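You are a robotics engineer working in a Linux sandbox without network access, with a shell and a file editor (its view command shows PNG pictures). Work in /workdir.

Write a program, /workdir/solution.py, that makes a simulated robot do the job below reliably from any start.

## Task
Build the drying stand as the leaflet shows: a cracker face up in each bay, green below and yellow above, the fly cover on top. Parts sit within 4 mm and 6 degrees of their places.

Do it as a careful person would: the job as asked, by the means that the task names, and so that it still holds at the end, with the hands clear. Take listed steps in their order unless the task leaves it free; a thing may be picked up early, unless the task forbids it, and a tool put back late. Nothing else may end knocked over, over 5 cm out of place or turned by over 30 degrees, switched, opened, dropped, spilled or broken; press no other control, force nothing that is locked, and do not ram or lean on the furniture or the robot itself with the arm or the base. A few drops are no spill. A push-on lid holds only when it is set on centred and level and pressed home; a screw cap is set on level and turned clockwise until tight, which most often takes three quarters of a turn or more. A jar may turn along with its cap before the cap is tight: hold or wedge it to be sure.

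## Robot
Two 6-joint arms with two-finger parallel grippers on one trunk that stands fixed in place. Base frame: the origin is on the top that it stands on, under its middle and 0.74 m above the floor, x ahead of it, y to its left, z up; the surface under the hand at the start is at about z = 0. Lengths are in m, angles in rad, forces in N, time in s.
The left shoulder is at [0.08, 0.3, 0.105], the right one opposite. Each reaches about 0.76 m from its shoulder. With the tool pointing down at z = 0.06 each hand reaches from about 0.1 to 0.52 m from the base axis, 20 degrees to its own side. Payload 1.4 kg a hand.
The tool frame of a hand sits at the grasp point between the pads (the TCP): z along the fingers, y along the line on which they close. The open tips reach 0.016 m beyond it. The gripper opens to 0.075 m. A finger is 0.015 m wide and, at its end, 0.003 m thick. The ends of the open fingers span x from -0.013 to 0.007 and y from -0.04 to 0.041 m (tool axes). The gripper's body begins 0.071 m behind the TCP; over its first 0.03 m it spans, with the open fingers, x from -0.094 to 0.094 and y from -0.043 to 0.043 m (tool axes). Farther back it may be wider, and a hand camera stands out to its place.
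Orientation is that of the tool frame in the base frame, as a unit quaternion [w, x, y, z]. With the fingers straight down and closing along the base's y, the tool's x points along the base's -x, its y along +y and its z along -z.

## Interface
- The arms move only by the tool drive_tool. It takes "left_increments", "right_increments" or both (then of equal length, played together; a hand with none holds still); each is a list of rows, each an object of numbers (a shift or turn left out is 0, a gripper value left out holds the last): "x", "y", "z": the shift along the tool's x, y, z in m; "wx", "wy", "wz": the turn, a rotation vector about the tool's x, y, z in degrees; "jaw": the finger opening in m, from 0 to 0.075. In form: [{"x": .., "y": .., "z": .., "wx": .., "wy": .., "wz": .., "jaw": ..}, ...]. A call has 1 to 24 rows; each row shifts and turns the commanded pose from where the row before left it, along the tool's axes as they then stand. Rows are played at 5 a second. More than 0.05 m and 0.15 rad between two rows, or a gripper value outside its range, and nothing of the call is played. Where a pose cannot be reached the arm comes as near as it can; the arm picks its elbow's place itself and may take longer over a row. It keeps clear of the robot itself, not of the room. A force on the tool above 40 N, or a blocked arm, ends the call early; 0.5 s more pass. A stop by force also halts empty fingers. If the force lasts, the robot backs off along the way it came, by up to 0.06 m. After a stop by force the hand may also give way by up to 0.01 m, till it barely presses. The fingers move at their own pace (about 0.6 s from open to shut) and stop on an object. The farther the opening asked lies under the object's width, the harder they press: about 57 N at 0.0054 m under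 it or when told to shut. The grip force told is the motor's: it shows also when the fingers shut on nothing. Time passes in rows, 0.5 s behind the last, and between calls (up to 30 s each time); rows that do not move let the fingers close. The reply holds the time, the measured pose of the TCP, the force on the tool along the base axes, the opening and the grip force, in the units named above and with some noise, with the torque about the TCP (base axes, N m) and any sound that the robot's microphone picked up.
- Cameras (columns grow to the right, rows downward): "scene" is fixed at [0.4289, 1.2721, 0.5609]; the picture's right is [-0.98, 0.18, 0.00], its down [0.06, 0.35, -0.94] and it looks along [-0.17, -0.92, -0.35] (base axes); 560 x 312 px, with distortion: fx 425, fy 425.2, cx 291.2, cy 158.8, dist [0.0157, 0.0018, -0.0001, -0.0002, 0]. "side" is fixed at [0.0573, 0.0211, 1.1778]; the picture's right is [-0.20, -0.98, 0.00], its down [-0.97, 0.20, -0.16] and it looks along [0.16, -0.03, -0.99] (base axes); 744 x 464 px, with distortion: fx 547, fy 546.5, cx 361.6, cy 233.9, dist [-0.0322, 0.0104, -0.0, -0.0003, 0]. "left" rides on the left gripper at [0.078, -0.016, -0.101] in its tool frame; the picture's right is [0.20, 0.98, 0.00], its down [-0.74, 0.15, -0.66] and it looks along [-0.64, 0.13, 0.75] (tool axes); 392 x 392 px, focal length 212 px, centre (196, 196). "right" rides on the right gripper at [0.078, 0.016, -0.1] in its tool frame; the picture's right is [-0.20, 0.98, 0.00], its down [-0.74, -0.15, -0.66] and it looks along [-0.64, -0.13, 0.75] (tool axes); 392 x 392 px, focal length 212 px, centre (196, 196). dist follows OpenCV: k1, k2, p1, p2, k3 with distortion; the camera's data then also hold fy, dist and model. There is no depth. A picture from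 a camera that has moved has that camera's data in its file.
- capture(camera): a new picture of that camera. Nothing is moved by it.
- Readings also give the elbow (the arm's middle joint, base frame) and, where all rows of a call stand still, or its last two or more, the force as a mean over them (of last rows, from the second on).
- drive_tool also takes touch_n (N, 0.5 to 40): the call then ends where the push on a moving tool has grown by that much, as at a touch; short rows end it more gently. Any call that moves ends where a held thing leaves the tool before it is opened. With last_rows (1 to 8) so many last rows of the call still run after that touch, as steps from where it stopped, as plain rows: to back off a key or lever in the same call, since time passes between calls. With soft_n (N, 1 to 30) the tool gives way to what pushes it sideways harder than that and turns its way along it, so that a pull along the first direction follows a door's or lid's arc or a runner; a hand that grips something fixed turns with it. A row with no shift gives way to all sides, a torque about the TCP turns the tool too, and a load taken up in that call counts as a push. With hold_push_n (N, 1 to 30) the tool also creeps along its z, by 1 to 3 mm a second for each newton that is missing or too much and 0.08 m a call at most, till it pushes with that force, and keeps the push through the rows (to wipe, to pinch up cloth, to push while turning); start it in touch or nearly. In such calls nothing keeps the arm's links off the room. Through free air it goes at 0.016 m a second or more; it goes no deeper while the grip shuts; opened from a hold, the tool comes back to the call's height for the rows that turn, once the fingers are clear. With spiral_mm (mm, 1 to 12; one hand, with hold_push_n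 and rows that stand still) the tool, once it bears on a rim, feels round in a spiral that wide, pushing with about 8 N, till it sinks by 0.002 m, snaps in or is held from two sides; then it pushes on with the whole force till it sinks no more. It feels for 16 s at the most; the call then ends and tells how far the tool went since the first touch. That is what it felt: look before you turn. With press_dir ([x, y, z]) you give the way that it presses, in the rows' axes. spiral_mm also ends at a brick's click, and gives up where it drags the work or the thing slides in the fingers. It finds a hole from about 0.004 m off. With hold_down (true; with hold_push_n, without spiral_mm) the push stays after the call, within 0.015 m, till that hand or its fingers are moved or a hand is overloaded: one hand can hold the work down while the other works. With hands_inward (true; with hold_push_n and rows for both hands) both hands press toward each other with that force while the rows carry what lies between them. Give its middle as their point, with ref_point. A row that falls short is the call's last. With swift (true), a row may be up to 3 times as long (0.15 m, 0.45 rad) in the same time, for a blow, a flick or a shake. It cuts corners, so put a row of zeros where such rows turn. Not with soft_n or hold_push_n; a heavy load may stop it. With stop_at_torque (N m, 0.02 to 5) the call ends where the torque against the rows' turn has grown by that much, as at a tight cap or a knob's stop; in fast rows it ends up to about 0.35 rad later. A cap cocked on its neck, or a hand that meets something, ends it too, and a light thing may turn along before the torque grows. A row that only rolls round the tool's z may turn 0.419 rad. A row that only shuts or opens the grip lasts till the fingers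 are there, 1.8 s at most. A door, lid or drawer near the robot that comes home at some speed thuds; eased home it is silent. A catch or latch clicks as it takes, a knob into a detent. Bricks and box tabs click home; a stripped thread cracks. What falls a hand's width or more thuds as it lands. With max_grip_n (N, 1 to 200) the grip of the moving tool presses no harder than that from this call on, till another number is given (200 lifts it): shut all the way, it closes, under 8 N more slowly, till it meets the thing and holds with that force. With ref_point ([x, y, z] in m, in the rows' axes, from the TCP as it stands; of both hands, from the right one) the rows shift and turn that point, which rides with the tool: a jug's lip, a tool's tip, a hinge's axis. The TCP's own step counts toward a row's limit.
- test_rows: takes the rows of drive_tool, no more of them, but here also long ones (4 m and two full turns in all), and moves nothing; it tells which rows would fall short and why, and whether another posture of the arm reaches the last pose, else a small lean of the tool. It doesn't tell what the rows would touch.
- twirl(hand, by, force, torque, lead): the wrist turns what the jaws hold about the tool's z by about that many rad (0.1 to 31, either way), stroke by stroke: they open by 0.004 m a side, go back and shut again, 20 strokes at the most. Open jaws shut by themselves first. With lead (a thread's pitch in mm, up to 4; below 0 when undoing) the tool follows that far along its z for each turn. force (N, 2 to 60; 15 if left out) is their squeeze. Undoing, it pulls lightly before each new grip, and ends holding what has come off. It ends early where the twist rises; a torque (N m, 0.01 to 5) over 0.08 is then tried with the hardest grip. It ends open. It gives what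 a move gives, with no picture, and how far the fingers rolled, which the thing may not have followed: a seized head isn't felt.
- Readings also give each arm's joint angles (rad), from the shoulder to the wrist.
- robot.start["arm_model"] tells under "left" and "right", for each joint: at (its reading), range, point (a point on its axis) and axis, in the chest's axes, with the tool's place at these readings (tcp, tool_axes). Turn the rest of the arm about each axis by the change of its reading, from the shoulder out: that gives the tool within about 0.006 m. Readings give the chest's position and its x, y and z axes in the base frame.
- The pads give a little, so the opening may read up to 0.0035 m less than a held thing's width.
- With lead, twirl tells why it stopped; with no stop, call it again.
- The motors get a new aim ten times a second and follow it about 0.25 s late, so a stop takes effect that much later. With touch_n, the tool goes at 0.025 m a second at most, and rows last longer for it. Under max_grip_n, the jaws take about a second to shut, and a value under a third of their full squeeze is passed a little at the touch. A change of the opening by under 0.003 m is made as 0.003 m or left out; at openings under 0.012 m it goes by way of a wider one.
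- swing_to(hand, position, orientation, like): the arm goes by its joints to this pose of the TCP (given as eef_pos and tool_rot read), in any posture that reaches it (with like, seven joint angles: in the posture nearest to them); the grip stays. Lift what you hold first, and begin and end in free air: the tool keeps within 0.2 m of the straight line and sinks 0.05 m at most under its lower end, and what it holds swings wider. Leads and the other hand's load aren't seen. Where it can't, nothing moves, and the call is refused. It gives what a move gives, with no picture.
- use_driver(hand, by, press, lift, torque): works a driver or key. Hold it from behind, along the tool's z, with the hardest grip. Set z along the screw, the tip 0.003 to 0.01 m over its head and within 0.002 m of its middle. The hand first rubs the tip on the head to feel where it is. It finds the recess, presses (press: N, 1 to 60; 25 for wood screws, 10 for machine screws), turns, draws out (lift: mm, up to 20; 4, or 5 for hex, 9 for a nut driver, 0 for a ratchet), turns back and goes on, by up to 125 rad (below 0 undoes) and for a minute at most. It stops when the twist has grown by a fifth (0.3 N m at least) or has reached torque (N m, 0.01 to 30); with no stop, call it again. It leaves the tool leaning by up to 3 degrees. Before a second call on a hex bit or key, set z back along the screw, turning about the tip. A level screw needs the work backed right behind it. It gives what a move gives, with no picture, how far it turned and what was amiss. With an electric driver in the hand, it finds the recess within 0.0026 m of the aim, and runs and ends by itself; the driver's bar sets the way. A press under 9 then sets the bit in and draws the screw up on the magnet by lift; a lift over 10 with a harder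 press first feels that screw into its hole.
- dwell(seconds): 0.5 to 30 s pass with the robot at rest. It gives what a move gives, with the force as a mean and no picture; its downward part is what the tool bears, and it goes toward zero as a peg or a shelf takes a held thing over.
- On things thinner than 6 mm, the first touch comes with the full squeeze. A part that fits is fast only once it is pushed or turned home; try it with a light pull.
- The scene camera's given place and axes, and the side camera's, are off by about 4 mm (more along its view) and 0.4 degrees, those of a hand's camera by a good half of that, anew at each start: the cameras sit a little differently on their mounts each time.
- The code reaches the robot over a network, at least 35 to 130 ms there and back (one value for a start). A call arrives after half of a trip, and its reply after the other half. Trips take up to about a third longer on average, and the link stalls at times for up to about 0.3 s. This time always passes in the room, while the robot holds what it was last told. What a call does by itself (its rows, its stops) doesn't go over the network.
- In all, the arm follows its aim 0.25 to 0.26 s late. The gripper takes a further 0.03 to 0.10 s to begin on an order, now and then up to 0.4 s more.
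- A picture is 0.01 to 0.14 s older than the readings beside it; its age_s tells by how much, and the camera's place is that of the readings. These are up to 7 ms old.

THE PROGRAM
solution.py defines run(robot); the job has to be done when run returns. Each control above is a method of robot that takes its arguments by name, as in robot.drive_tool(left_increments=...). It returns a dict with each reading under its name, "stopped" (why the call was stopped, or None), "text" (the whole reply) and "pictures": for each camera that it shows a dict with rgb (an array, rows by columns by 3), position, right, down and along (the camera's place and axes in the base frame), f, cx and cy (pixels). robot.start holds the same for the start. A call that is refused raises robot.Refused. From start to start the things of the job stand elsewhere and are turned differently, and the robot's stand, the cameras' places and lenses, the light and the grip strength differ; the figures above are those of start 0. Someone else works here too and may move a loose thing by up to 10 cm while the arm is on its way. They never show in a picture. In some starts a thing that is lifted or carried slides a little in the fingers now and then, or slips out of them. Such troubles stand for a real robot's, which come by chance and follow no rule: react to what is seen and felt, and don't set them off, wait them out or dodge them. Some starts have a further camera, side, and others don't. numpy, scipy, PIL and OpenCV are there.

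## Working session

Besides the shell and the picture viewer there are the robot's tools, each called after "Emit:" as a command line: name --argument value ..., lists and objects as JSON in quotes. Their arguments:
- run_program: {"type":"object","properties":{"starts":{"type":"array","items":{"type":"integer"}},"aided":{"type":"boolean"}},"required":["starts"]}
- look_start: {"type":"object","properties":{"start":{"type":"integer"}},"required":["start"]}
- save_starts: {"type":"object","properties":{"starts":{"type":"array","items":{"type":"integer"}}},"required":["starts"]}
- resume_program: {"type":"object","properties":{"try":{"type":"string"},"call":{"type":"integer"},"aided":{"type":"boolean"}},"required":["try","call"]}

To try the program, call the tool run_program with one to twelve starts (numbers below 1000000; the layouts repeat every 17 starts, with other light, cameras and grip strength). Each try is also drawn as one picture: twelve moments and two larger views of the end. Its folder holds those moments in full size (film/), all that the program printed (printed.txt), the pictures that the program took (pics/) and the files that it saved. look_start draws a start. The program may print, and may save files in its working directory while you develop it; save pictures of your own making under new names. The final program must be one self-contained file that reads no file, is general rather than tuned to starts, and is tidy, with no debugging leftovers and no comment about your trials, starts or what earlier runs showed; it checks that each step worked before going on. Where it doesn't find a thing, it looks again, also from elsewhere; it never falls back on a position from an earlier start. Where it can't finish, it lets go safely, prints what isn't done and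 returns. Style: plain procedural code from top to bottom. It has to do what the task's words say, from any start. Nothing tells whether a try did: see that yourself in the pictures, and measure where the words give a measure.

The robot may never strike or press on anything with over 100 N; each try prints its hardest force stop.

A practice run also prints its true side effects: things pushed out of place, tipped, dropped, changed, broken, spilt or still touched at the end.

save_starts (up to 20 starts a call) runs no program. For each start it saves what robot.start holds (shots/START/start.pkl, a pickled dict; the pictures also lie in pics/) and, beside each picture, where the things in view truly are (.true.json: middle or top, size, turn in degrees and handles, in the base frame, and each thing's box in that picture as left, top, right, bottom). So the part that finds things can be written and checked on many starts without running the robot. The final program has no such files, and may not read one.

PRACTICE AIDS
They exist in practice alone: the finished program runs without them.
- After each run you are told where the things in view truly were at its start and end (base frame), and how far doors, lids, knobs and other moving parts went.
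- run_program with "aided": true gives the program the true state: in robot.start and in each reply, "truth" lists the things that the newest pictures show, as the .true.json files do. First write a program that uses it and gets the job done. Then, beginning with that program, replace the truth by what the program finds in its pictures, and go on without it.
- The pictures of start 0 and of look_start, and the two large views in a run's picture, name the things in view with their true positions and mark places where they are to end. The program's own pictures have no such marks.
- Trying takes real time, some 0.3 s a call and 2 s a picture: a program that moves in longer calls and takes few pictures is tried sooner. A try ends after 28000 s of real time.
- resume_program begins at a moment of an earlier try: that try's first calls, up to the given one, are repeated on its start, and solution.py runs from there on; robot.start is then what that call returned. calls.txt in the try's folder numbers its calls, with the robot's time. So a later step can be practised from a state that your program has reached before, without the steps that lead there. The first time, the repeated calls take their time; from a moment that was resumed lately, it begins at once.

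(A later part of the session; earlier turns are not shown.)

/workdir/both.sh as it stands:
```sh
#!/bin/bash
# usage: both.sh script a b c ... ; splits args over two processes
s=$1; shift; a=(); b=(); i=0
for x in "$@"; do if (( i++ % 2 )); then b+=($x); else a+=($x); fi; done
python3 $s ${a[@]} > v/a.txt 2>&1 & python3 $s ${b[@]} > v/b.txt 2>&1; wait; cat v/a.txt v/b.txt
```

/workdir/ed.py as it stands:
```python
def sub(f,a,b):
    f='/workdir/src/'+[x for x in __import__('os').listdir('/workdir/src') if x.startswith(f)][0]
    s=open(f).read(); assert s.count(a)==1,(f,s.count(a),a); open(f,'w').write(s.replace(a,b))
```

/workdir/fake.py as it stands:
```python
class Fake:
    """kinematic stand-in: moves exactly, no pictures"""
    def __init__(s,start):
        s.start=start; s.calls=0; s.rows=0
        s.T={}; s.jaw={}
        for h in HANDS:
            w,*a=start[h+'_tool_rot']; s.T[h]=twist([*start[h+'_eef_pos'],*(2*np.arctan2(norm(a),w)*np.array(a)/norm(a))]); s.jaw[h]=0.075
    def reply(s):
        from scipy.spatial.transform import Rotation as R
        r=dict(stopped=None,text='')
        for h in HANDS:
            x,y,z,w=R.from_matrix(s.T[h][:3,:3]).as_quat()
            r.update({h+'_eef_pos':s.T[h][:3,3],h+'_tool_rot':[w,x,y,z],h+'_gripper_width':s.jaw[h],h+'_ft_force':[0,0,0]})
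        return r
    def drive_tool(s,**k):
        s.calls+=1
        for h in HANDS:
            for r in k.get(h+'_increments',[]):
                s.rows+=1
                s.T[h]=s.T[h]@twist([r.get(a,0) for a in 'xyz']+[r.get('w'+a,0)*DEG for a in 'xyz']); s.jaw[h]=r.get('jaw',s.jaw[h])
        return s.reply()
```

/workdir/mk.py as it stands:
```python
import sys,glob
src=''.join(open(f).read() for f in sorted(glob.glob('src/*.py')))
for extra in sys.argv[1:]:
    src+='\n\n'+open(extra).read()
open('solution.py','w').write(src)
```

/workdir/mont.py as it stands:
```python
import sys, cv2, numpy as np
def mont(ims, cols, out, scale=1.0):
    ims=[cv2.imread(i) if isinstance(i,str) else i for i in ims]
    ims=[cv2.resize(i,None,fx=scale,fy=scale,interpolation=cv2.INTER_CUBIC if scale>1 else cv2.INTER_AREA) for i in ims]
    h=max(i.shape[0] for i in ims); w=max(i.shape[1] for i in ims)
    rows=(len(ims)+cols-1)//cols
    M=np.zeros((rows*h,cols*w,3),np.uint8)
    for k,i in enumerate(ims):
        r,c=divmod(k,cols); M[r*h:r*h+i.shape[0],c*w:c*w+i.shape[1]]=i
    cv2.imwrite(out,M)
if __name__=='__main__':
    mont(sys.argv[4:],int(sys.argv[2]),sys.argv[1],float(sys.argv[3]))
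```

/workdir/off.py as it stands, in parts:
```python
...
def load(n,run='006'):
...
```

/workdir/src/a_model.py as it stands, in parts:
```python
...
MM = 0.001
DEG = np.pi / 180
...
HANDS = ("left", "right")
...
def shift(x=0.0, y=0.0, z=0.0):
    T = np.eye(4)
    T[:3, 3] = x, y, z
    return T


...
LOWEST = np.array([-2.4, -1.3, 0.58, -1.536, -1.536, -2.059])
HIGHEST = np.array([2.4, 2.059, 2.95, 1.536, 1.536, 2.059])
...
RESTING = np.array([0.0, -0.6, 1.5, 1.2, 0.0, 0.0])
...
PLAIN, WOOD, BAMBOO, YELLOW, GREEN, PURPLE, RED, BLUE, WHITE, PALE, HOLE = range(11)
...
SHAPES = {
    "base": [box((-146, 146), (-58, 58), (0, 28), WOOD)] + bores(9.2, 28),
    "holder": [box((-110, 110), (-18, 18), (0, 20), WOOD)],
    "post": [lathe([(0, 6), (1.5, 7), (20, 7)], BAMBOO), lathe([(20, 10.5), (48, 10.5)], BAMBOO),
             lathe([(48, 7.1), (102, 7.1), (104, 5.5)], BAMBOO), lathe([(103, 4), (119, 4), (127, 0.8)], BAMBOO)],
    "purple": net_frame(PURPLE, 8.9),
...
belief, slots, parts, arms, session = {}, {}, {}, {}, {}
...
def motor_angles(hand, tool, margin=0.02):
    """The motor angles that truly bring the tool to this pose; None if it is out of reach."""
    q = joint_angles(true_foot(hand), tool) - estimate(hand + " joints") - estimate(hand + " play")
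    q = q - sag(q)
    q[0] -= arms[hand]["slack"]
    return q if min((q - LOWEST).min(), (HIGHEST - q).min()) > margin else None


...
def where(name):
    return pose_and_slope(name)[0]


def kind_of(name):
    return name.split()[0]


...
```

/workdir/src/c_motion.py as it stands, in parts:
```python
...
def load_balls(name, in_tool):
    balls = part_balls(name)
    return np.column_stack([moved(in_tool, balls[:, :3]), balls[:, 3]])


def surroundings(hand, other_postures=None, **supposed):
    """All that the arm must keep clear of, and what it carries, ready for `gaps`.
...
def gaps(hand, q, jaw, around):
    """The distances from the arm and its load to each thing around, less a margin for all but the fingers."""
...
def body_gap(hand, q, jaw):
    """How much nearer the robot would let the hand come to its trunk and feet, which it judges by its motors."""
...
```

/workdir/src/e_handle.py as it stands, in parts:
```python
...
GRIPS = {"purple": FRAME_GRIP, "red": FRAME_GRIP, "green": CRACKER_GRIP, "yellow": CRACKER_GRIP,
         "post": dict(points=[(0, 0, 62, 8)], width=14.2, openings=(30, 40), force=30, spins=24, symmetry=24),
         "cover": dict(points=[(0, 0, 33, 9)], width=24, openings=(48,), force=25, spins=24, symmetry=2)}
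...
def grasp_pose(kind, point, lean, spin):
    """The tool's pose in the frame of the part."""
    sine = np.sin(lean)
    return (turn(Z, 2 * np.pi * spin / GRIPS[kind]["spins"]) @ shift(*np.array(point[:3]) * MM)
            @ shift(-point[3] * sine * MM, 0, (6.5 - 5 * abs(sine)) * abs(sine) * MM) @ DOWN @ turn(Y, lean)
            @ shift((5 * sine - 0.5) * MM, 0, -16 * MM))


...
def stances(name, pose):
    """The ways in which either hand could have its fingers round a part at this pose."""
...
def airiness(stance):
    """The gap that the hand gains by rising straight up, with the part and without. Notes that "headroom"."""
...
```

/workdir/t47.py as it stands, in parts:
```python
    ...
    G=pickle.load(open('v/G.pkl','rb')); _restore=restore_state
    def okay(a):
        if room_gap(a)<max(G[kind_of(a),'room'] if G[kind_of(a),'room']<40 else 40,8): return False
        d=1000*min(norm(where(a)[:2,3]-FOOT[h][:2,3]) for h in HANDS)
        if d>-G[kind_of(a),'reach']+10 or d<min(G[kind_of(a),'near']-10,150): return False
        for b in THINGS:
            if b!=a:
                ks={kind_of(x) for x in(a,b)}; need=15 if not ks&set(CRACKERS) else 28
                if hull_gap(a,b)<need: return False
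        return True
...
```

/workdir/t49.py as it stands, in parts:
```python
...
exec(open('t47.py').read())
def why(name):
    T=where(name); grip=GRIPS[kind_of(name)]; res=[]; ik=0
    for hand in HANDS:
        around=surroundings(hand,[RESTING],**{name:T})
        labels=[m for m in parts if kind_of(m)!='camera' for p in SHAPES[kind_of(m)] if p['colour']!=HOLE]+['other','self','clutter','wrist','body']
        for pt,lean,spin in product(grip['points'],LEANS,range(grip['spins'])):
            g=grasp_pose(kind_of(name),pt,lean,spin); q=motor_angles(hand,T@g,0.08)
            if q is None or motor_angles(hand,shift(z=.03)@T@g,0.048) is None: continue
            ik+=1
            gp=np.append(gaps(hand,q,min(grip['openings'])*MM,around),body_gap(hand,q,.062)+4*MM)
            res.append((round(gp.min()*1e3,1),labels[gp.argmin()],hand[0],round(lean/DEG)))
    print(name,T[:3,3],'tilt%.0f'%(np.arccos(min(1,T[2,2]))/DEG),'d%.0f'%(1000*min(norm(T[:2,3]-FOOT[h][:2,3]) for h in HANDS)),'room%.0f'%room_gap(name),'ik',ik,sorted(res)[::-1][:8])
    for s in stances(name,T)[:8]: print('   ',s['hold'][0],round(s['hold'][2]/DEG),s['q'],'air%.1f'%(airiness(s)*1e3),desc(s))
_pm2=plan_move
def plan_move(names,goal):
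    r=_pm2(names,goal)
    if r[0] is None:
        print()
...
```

```bash
cd /workdir && python3 - <<'E'
s=open('t47.py').read()
s=s.replace("    def okay(a):\n","    def okay(a):\n        if cdist(session['clutter'].data[:,:2],load_balls(a,where(a))[:,:2]).min()<0.02: return False\n")
open('t47.py','w').write(s)
E
(./both.sh t47.py $(seq 200 259) > v/stress2.txt &) ; cat > t52.py <<'E'
import sys,glob,json,numpy as np,cv2
# the picture of each run that shows most green crackers from above, and the last two pictures
out=[]
for n in sys.argv[1:]:
    fs=sorted(glob.glob(f'runs/018_start{n}/pics/*_left.png')+glob.glob(f'runs/018_start{n}/pics/*_right.png'))
    best=[]
    for f in fs[len(fs)//2:]:
        j=json.load(open(f[:-3]+'json')); al=np.array(j['along']); p=np.array(j['position'])
        best.append((f,p,al))
    # inspect views: high above the stand
    hi=[f for f,p,al in best if p[2]>0.24 and al[2]<-0.6]
    print(n,[f.split('/')[-1] for f in hi])
E
python3 t52.py 73 77 78 80 | cut -c1-900
```

```text
73 ['419_left.png', '424_left.png', '427_left.png', '431_left.png', '435_left.png', '441_left.png', '469_right.png', '477_right.png', '486_right.png', '492_right.png', '496_right.png', '501_right.png', '522_left.png', '526_left.png', '534_left.png', '538_left.png', '541_left.png', '547_left.png', '551_left.png', '554_right.png', '610_left.png', '613_right.png', '616_left.png', '620_right.png', '688_left.png', '691_left.png', '696_left.png', '700_left.png', '703_left.png', '708_left.png', '732_left.png', '736_left.png', '739_left.png', '745_left.png', '749_left.png', '754_left.png', '759_left.png', '762_right.png', '807_left.png', '810_right.png']
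77 ['526_right.png', '531_left.png', '550_left.png', '554_left.png', '558_left.png', '561_left.png', '564_left.png', '567_left.png', '571_left.png', '576_left.png', '580_right.png', '585_left.png', '608_right.png', '612_right.png', '617_right.png', '620_right.png', '624_right.png', '629_right.png', '652_left.png', '655_left.png', '658_left.png', '663_left.png', '667_left.png', '672_left.png', '726_left.png', '730_right.png', '776_left.png', '780_right.png']
78 ['502_right.png', '506_left.png', '525_left.png', '531_left.png', '537_left.png', '541_left.png', '545_left.png', '549_left.png', '552_left.png', '557_left.png', '562_right.png', '566_left.png', '588_right.png', '591_right.png', '594_right.png', '597_right.png', '600_right.png', '605_right.png', '612_left.png', '615_right.png', '635_right.png', '639_right.png', '642_right.png', '646_right.png', '649_right.png', '654_right.png', '717_right.png', '718_left.png', '721_right.png', '722_left.png', '725_right.png', '726_left.png', '729_right.png', '730_left.png', '732_right.png', '733_left.png', '738_right.png', '739_left.png', '745_right.png', '748_left.png', '840_right.png', '843_left.png']
80 ['445_right.png', '450_right.png', '550_right.png', '555_left.png', '596_left.png', '599_right.png', '619_left.png', '624_left.png', '629_left.png', '633_left.png', '637_left.png', '640_left.png', '644_left.png', '650_left.png', '656_left.png', '660_right.png', '685_right.png', '720_right.png', '724_right.png', '728_right.png', '731_right.png', '735_right.png', '740_right.png', '771_left.png', '775_left.png', '778_left.png', '782_left.png', '786_left.png', '791_left.png', '794_right.png', '799_left.png', '813_left.png', '816_right.png', '842_right.png', '850_right.png', '853_right.png', '857_right.png', '862_right.png', '866_right.png',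 '870_left.png']
```

```bash
cd /workdir && R=runs/018_start; python3 mont.py v/chk.png 4 0.9 ${R}73/pics/551_left.png ${R}77/pics/580_right.png ${R}80/pics/596_left.png ${R}78/pics/615_right.png ${R}73/pics/810_right.png ${R}77/pics/780_right.png ${R}80/pics/870_left.png ${R}78/pics/840_right.png
```

```text
(no output)
```

View /workdir/v/chk.png

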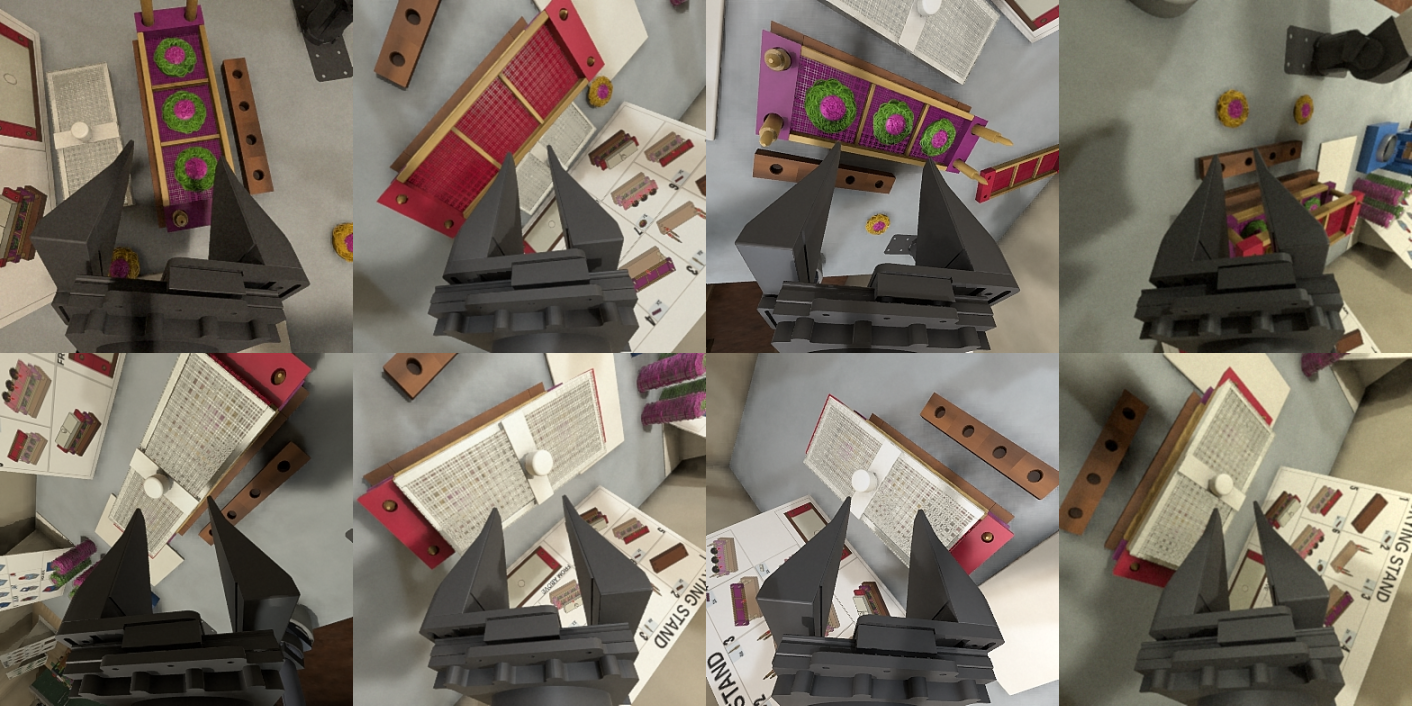

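```bash
cd /workdir && R=runs/018_start; python3 mont.py v/chk.png 4 0.8 ${R}77/pics/526_right.png ${R}77/pics/531_left.png ${R}78/pics/562_right.png ${R}78/pics/566_left.png; sleep 560
```

```text
(no output)
```

View /workdir/v/chk.png

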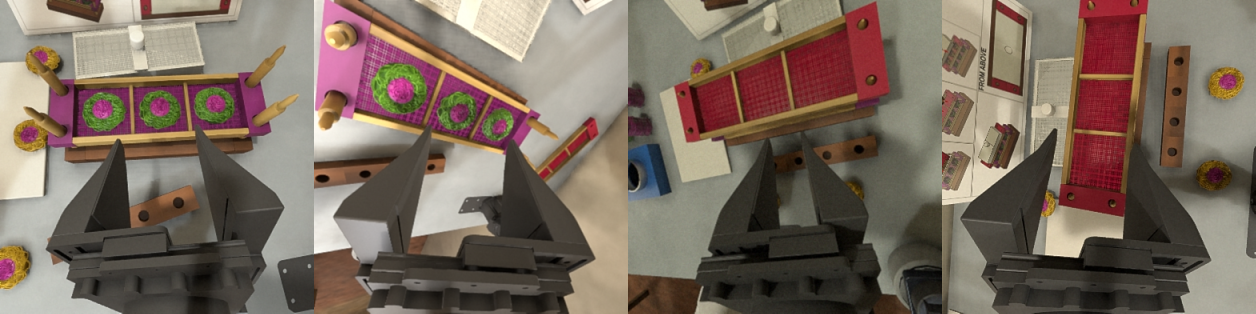

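```bash
cd /workdir && for i in $(seq 56); do pgrep -f t47.py >/dev/null || break; sleep 10; done; pgrep -f t47.py; cat v/a.txt v/b.txt > v/s2.txt; grep -c "^==" v/s2.txt; grep -c "cover True" v/s2.txt; grep -E "^==|False|Error|NO |noroute" v/s2.txt | grep -B1 -vE "^==" | cut -c1-300; grep -o "noview" v/s2.txt | wc -l; grep -o RELAY v/s2.txt | wc -l
```

```text
60
60
== 210
 post 3 l l-22 j40 h65 c0.3 > j40 h65 c0.2; post 2 r l-7 j40 h55 c0.2 > j40 h55 c0.2; post 1 r l-15 j40 h75 c0.3 > j40 h55 c0.3; (noroute l) post 0 r l-15 j40 h55 c0.3 > j40 h55 c0.2; [post True 14s]
--
== 216
 yellow 1 r l-15 j75 h45 c0.9 > j62 h45 c2.0; yellow 2 l l-22 j75 h45 c1.4 > j62 h45 c1.9; NO PLAN ['yellow 0'] [0] 106 [yellow False 8s]
--
== 224
 green 0 r l0 j68 h45 c1.2 > j62 h45 c2.1; green 1 l l-38 j75 h45 c1.6 > j62 h45 c1.8; NO PLAN ['green 2'] [0] 62 [green False 6s]
--
== 201
 green 0 r l-7 j75 h45 c0.8 > j62 h45 c2.1; green 2 l l-30 j75 h45 c1.6 > j62 h45 c1.8; NO PLAN ['green 1'] [1] 71 [green False 21s]
--
== 231
 green 0 l l-7 j75 h45 c0.8 > j62 h45 c2.3; green 2 l l-15 j75 h45 c1.4 > j62 h45 c1.9; NO PLAN ['green 1'] [0] 59 [green False 7s]
6
16
```

```bash
cd /workdir && sed -i 's/res.append((round(gp.min()\*1e3,1)/res.append((float(round(gp.min()*1e3,1))/' t49.py && ./both.sh t49.py 216 224 201 231 | grep -vE "True|NO PLAN"| cut -c1-330
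```

```text
== 216
yellow 0 [0.147 0.294 0.   ] tilt0 d87 room20 ik 219 [(-8.1, 'self', 'l', 38), (-10.7, 'self', 'l', 38), (-11.0, 'self', 'l', 45), (-12.5, 'other', 'r', -52), (-13.0, 'board', 'l', 45), (-13.0, 'board', 'l', 45), (-13.0, 'board', 'l', 45), (-13.4, 'self', 'l', 30)]
== 201
green 1 [0.603 0.192 0.   ] tilt0 d554 room15 ik 48 [(3.1, 'table', 'l', -45), (0.4, 'clutter', 'l', 38), (-0.9, 'leaflet 0', 'l', -45), (-3.3, 'leaflet 0', 'l', 30), (-3.3, 'leaflet 0', 'l', -38), (-3.4, 'table', 'l', -52), (-3.4, 'table', 'l', -52), (-4.3, 'leaflet 0', 'l', -45)]
    left -45 [-0.041  0.992  0.873  1.013  0.699  1.151] air1.1 j75 h45 c2.4
== 224
green 2 [0.514 0.23  0.004] tilt8 d459 room21 ik 144 [(-0.3, 'yellow 2', 'l', 45), (-1.1, 'clutter', 'l', 38), (-1.6, 'yellow 2', 'l', -52), (-5.4, 'clutter', 'l', 38), (-5.6, 'yellow 2', 'l', 45), (-6.3, 'board', 'l', 45), (-8.8, 'yellow 2', 'l', -60), (-9.3, 'clutter', 'l', -52)]
== 231
green 1 [0.594 0.375 0.   ] tilt0 d539 room13 ik 57 [(0.4, 'leaflet 0', 'l', 38), (-0.8, 'leaflet 0', 'l', 30), (-2.1, 'leaflet 0', 'l', -45), (-3.3, 'leaflet 0', 'l', -45), (-3.4, 'table', 'l', -52), (-4.6, 'leaflet 0', 'l', -38), (-4.6, 'leaflet 0', 'l', -45), (-6.0, 'board', 'l', -52)]
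```

```bash
cd /workdir && python3 - <<'E'
s=open('t49.py').read()
a=s.index('def why'); b=s.index('_pm2=')
s=s[:a]+'''def why(name):
    T=where(name); grip=GRIPS[kind_of(name)]; res=[]; ik=0
    for hand in HANDS:
        around=surroundings(hand,[RESTING],**{name:T})
        labels=[m for m in parts if kind_of(m)!='camera' for p in SHAPES[kind_of(m)] if p['colour']!=HOLE]+['other','self','clutter','wrist','body']
        for pt,lean,spin in product(grip['points'],np.arange(-67.5,68,3.75)*DEG,np.arange(0,24,.25)):
            g=grasp_pose(kind_of(name),pt,lean,spin); q=motor_angles(hand,T@g,0.04)
            if q is None or motor_angles(hand,shift(z=.03)@T@g,0.02) is None: continue
            ik+=1
            gp=np.append(gaps(hand,q,min(grip['openings'])*MM,around),body_gap(hand,q,.062)+4*MM)
            s=dict(hand=hand,name=name,pose=T,grasp=g,q=q,jaw=.062,around=around,least_gap=0.8*MM)
            m=min((q-LOWEST).min(),(HIGHEST-q).min())
            res.append((float(round(gp.min()*1e3,1)),labels[gp.argmin()],hand[0],round(lean/DEG),float(spin),'m%.2f'%m,'air%.0f'%(airiness(s)*1e3) if gp.min()>0.8*MM else ''))
    print(name,T[:3,3],'ik',ik,'feasible',sum(r[0]>.8 for r in res),'airy',sum(r[0]>.8 and int(r[6][3:] or 0)>5 for r in res))
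    good=[r for r in res if r[0]>.8 and int(r[6][3:] or 0)>5] or res
    print('   ',sorted(good)[::-1][:60:8])
'''+s[b:]
open('t53.py','w').write(s)
E
./both.sh t53.py 216 224 201 231 | grep -vE "True|NO PLAN"| cut -c1-520
```

```text
== 216
yellow 0 [0.147 0.294 0.   ] ik 2280 feasible 0 airy 0
    [(-4.9, 'self', 'l', 30, 18.25, 'm0.38', ''), (-8.1, 'self', 'l', 38, 0.0, 'm0.30', ''), (-10.0, 'board', 'l', 41, 23.0, 'm0.27', ''), (-10.7, 'self', 'l', 38, 18.0, 'm0.40', ''), (-12.5, 'table', 'r', -56, 8.5, 'm0.54', ''), (-13.0, 'board', 'l', 45, 23.75, 'm0.24', ''), (-13.0, 'board', 'l', 45, 0.75, 'm0.25', ''), (-13.4, 'body', 'l', 34, 17.75, 'm0.37', '')]
== 201
green 1 [0.603 0.192 0.   ] ik 519 feasible 16 airy 0
    [(3.1, 'table', 'l', -41, 19.25, 'm0.33', 'air1'), (2.5, 'leaflet 0', 'l', -45, 19.5, 'm0.50', 'air1'), (0.7, 'leaflet 0', 'l', -45, 19.75, 'm0.59', ''), (-1.9, 'leaflet 0', 'l', -38, 19.5, 'm0.33', ''), (-3.3, 'leaflet 0', 'l', -38, 20.0, 'm0.47', ''), (-3.4, 'table', 'l', -52, 20.0, 'm0.81', ''), (-4.0, 'clutter', 'l', 38, 7.25, 'm0.14', ''), (-4.6, 'leaflet 0', 'l', -41, 21.0, 'm0.77', '')]
== 224
green 2 [0.514 0.23  0.004] ik 1384 feasible 9 airy 8
    [(3.8, 'green 2', 'l', 41, 11.5, 'm0.24', 'air13')]
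== 231
green 1 [0.594 0.375 0.   ] ik 569 feasible 2 airy 0
    [(1.5, 'leaflet 0', 'l', 34, 7.75, 'm0.15', 'air0'), (-0.8, 'leaflet 0', 'l', 30, 8.0, 'm0.25', ''), (-2.1, 'leaflet 0', 'l', -45, 20.0, 'm0.23', ''), (-3.3, 'leaflet 0', 'l', -45, 20.25, 'm0.36', ''), (-3.4, 'table', 'l', -52, 20.0, 'm0.33', ''), (-4.6, 'leaflet 0', 'l', -41, 21.5, 'm0.68', ''), (-5.2, 'leaflet 0', 'l', -38, 21.5, 'm0.59', ''), (-7.8, 'leaflet 0', 'l', -41, 22.5, 'm0.85', '')]
```

```bash
cd /workdir && cat > t54.py <<'E'
import sys; args=sys.argv[1:]; sys.argv=['x']; __name__='m'
exec(open('t47.py').read())
_restore(32)
for n in list(parts):
    if kind_of(n) in ('board','yellow','holder','post') or n in('green 1','green 2'): del parts[n]
session['clutter']=cKDTree([[9,9,9]])
spins=int(args[0]); GRIPS['green']=dict(GRIPS['green'],spins=spins,symmetry=spins)
for x in (0.148,0.155,0.165,0.175):
    row=[]
    for y in np.arange(0.22,0.401,0.02):
        S=stances('green 0',shift(x,y)); A=[s for s in S if airiness(s)>5*MM]
        row.append('%2d/%d'%(sum(s['hand']=='left' for s in A),sum(s['hand']=='right' for s in A)))
    print(spins,x,' '.join(row),flush=True)
E
./both.sh t54.py 24 72
```

```text
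24 0.148 63/13 32/4 23/1 15/0 13/0 14/0 19/0 31/0 44/0 80/0
24 0.155 84/14 51/5 33/1 23/0 18/0 22/0 32/0 41/0 67/0 93/0
24 0.165 112/22 75/5 53/2 42/0 37/0 40/0 50/0 65/0 95/0 108/0
24 0.175 120/26 106/9 86/3 63/0 58/0 63/0 76/0 101/0 108/0 119/0
72 0.148 189/38 105/15 64/4 44/0 36/0 44/0 56/0 91/0 130/0 249/0
72 0.155 253/41 147/18 100/4 68/0 58/0 65/0 96/0 126/0 201/0 281/0
72 0.165 324/65 234/20 155/6 125/0 113/0 121/0 149/0 201/0 280/0 323/0
72 0.175 371/81 324/31 258/8 191/2 178/0 185/0 231/0 303/0 329/0 354/0
```

```bash
cd /workdir && python3 - <<'E'
from ed import sub
sub('e','force=5, spins=24, symmetry=24)','force=5, spins=48, symmetry=48)')
E
./both.sh t47.py 224 117 201 231 | grep -E "^==|green" | cut -c1-200; ./both.sh t10.py 0 18 19 37 21 22 23 24 25 26 27 28 29 30 31 32 33 > v/dry.txt; grep -c "cover True" v/dry.txt; grep -E "False|Error|NO |noroute|noview" v/dry.txt | cut -c1-250; grep -o RELAY v/dry.txt | wc -l
```

```text
== 224
 green 0 r l0 j75 h45 c1.2 > j62 h45 c2.1; green 1 l l-38 j75 h45 c1.6 > j62 h45 c1.8; green 2 l l38 j75 h55 c2.5 RELAY [0.197 0.13 ] > j75 h45 c1.0; green 2 r l-30 j75 h45 c0.9 > j62 h45 c2.1; [green
== 201
 green 0 r l-7 j75 h45 c0.8 > j62 h45 c2.1; green 2 l l-30 j75 h45 c1.6 > j62 h45 c1.8; NO PLAN ['green 1'] [2] 149 [green False 41s]
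== 117
 green 0 r l7 j75 h95 c1.0 > j62 h45 c2.2; green 1 r l-22 j75 h45 c1.5 > j62 h45 c1.9; green 2 l l-22 j75 h45 c1.4 > j62 h45 c2.4; [green True 13s]
== 231
 green 0 l l-7 j75 h45 c0.8 > j62 h45 c2.3; green 2 l l-15 j75 h45 c1.4 > j62 h45 c1.9; NO PLAN ['green 1'] [0] 121 [green False 10s]
17
 green 0 r l-38 j75 h45 c1.0 > j62 h45 c2.2; green 1 l l-38 j75 h45 c1.6 > j62 h45 c1.8; green 2 l l-52 j75 h55 c1.4 > j62 h45 c2.9; (noview r) [green True 13s]
 red r l-30 j26 h65 c1.3 > j26 h45 c0.7; (noview l) [red True 2s]
7
```

```bash
cd /workdir && python3 mk.py && python3 -c "import solution" && cp solution.py final_v2.py && diff final_v1.py final_v2.py; md5sum solution.py
```

```text
1203c1203
< CRACKER_GRIP = dict(points=[(0, 0, 2.5, 2)], width=55, openings=(62, 68, 75), force=5, spins=24, symmetry=24)
---
> CRACKER_GRIP = dict(points=[(0, 0, 2.5, 2)], width=55, openings=(62, 68, 75), force=5, spins=48, symmetry=48)
840d40277b9b09b68039e86f864ea9a1  solution.py
```

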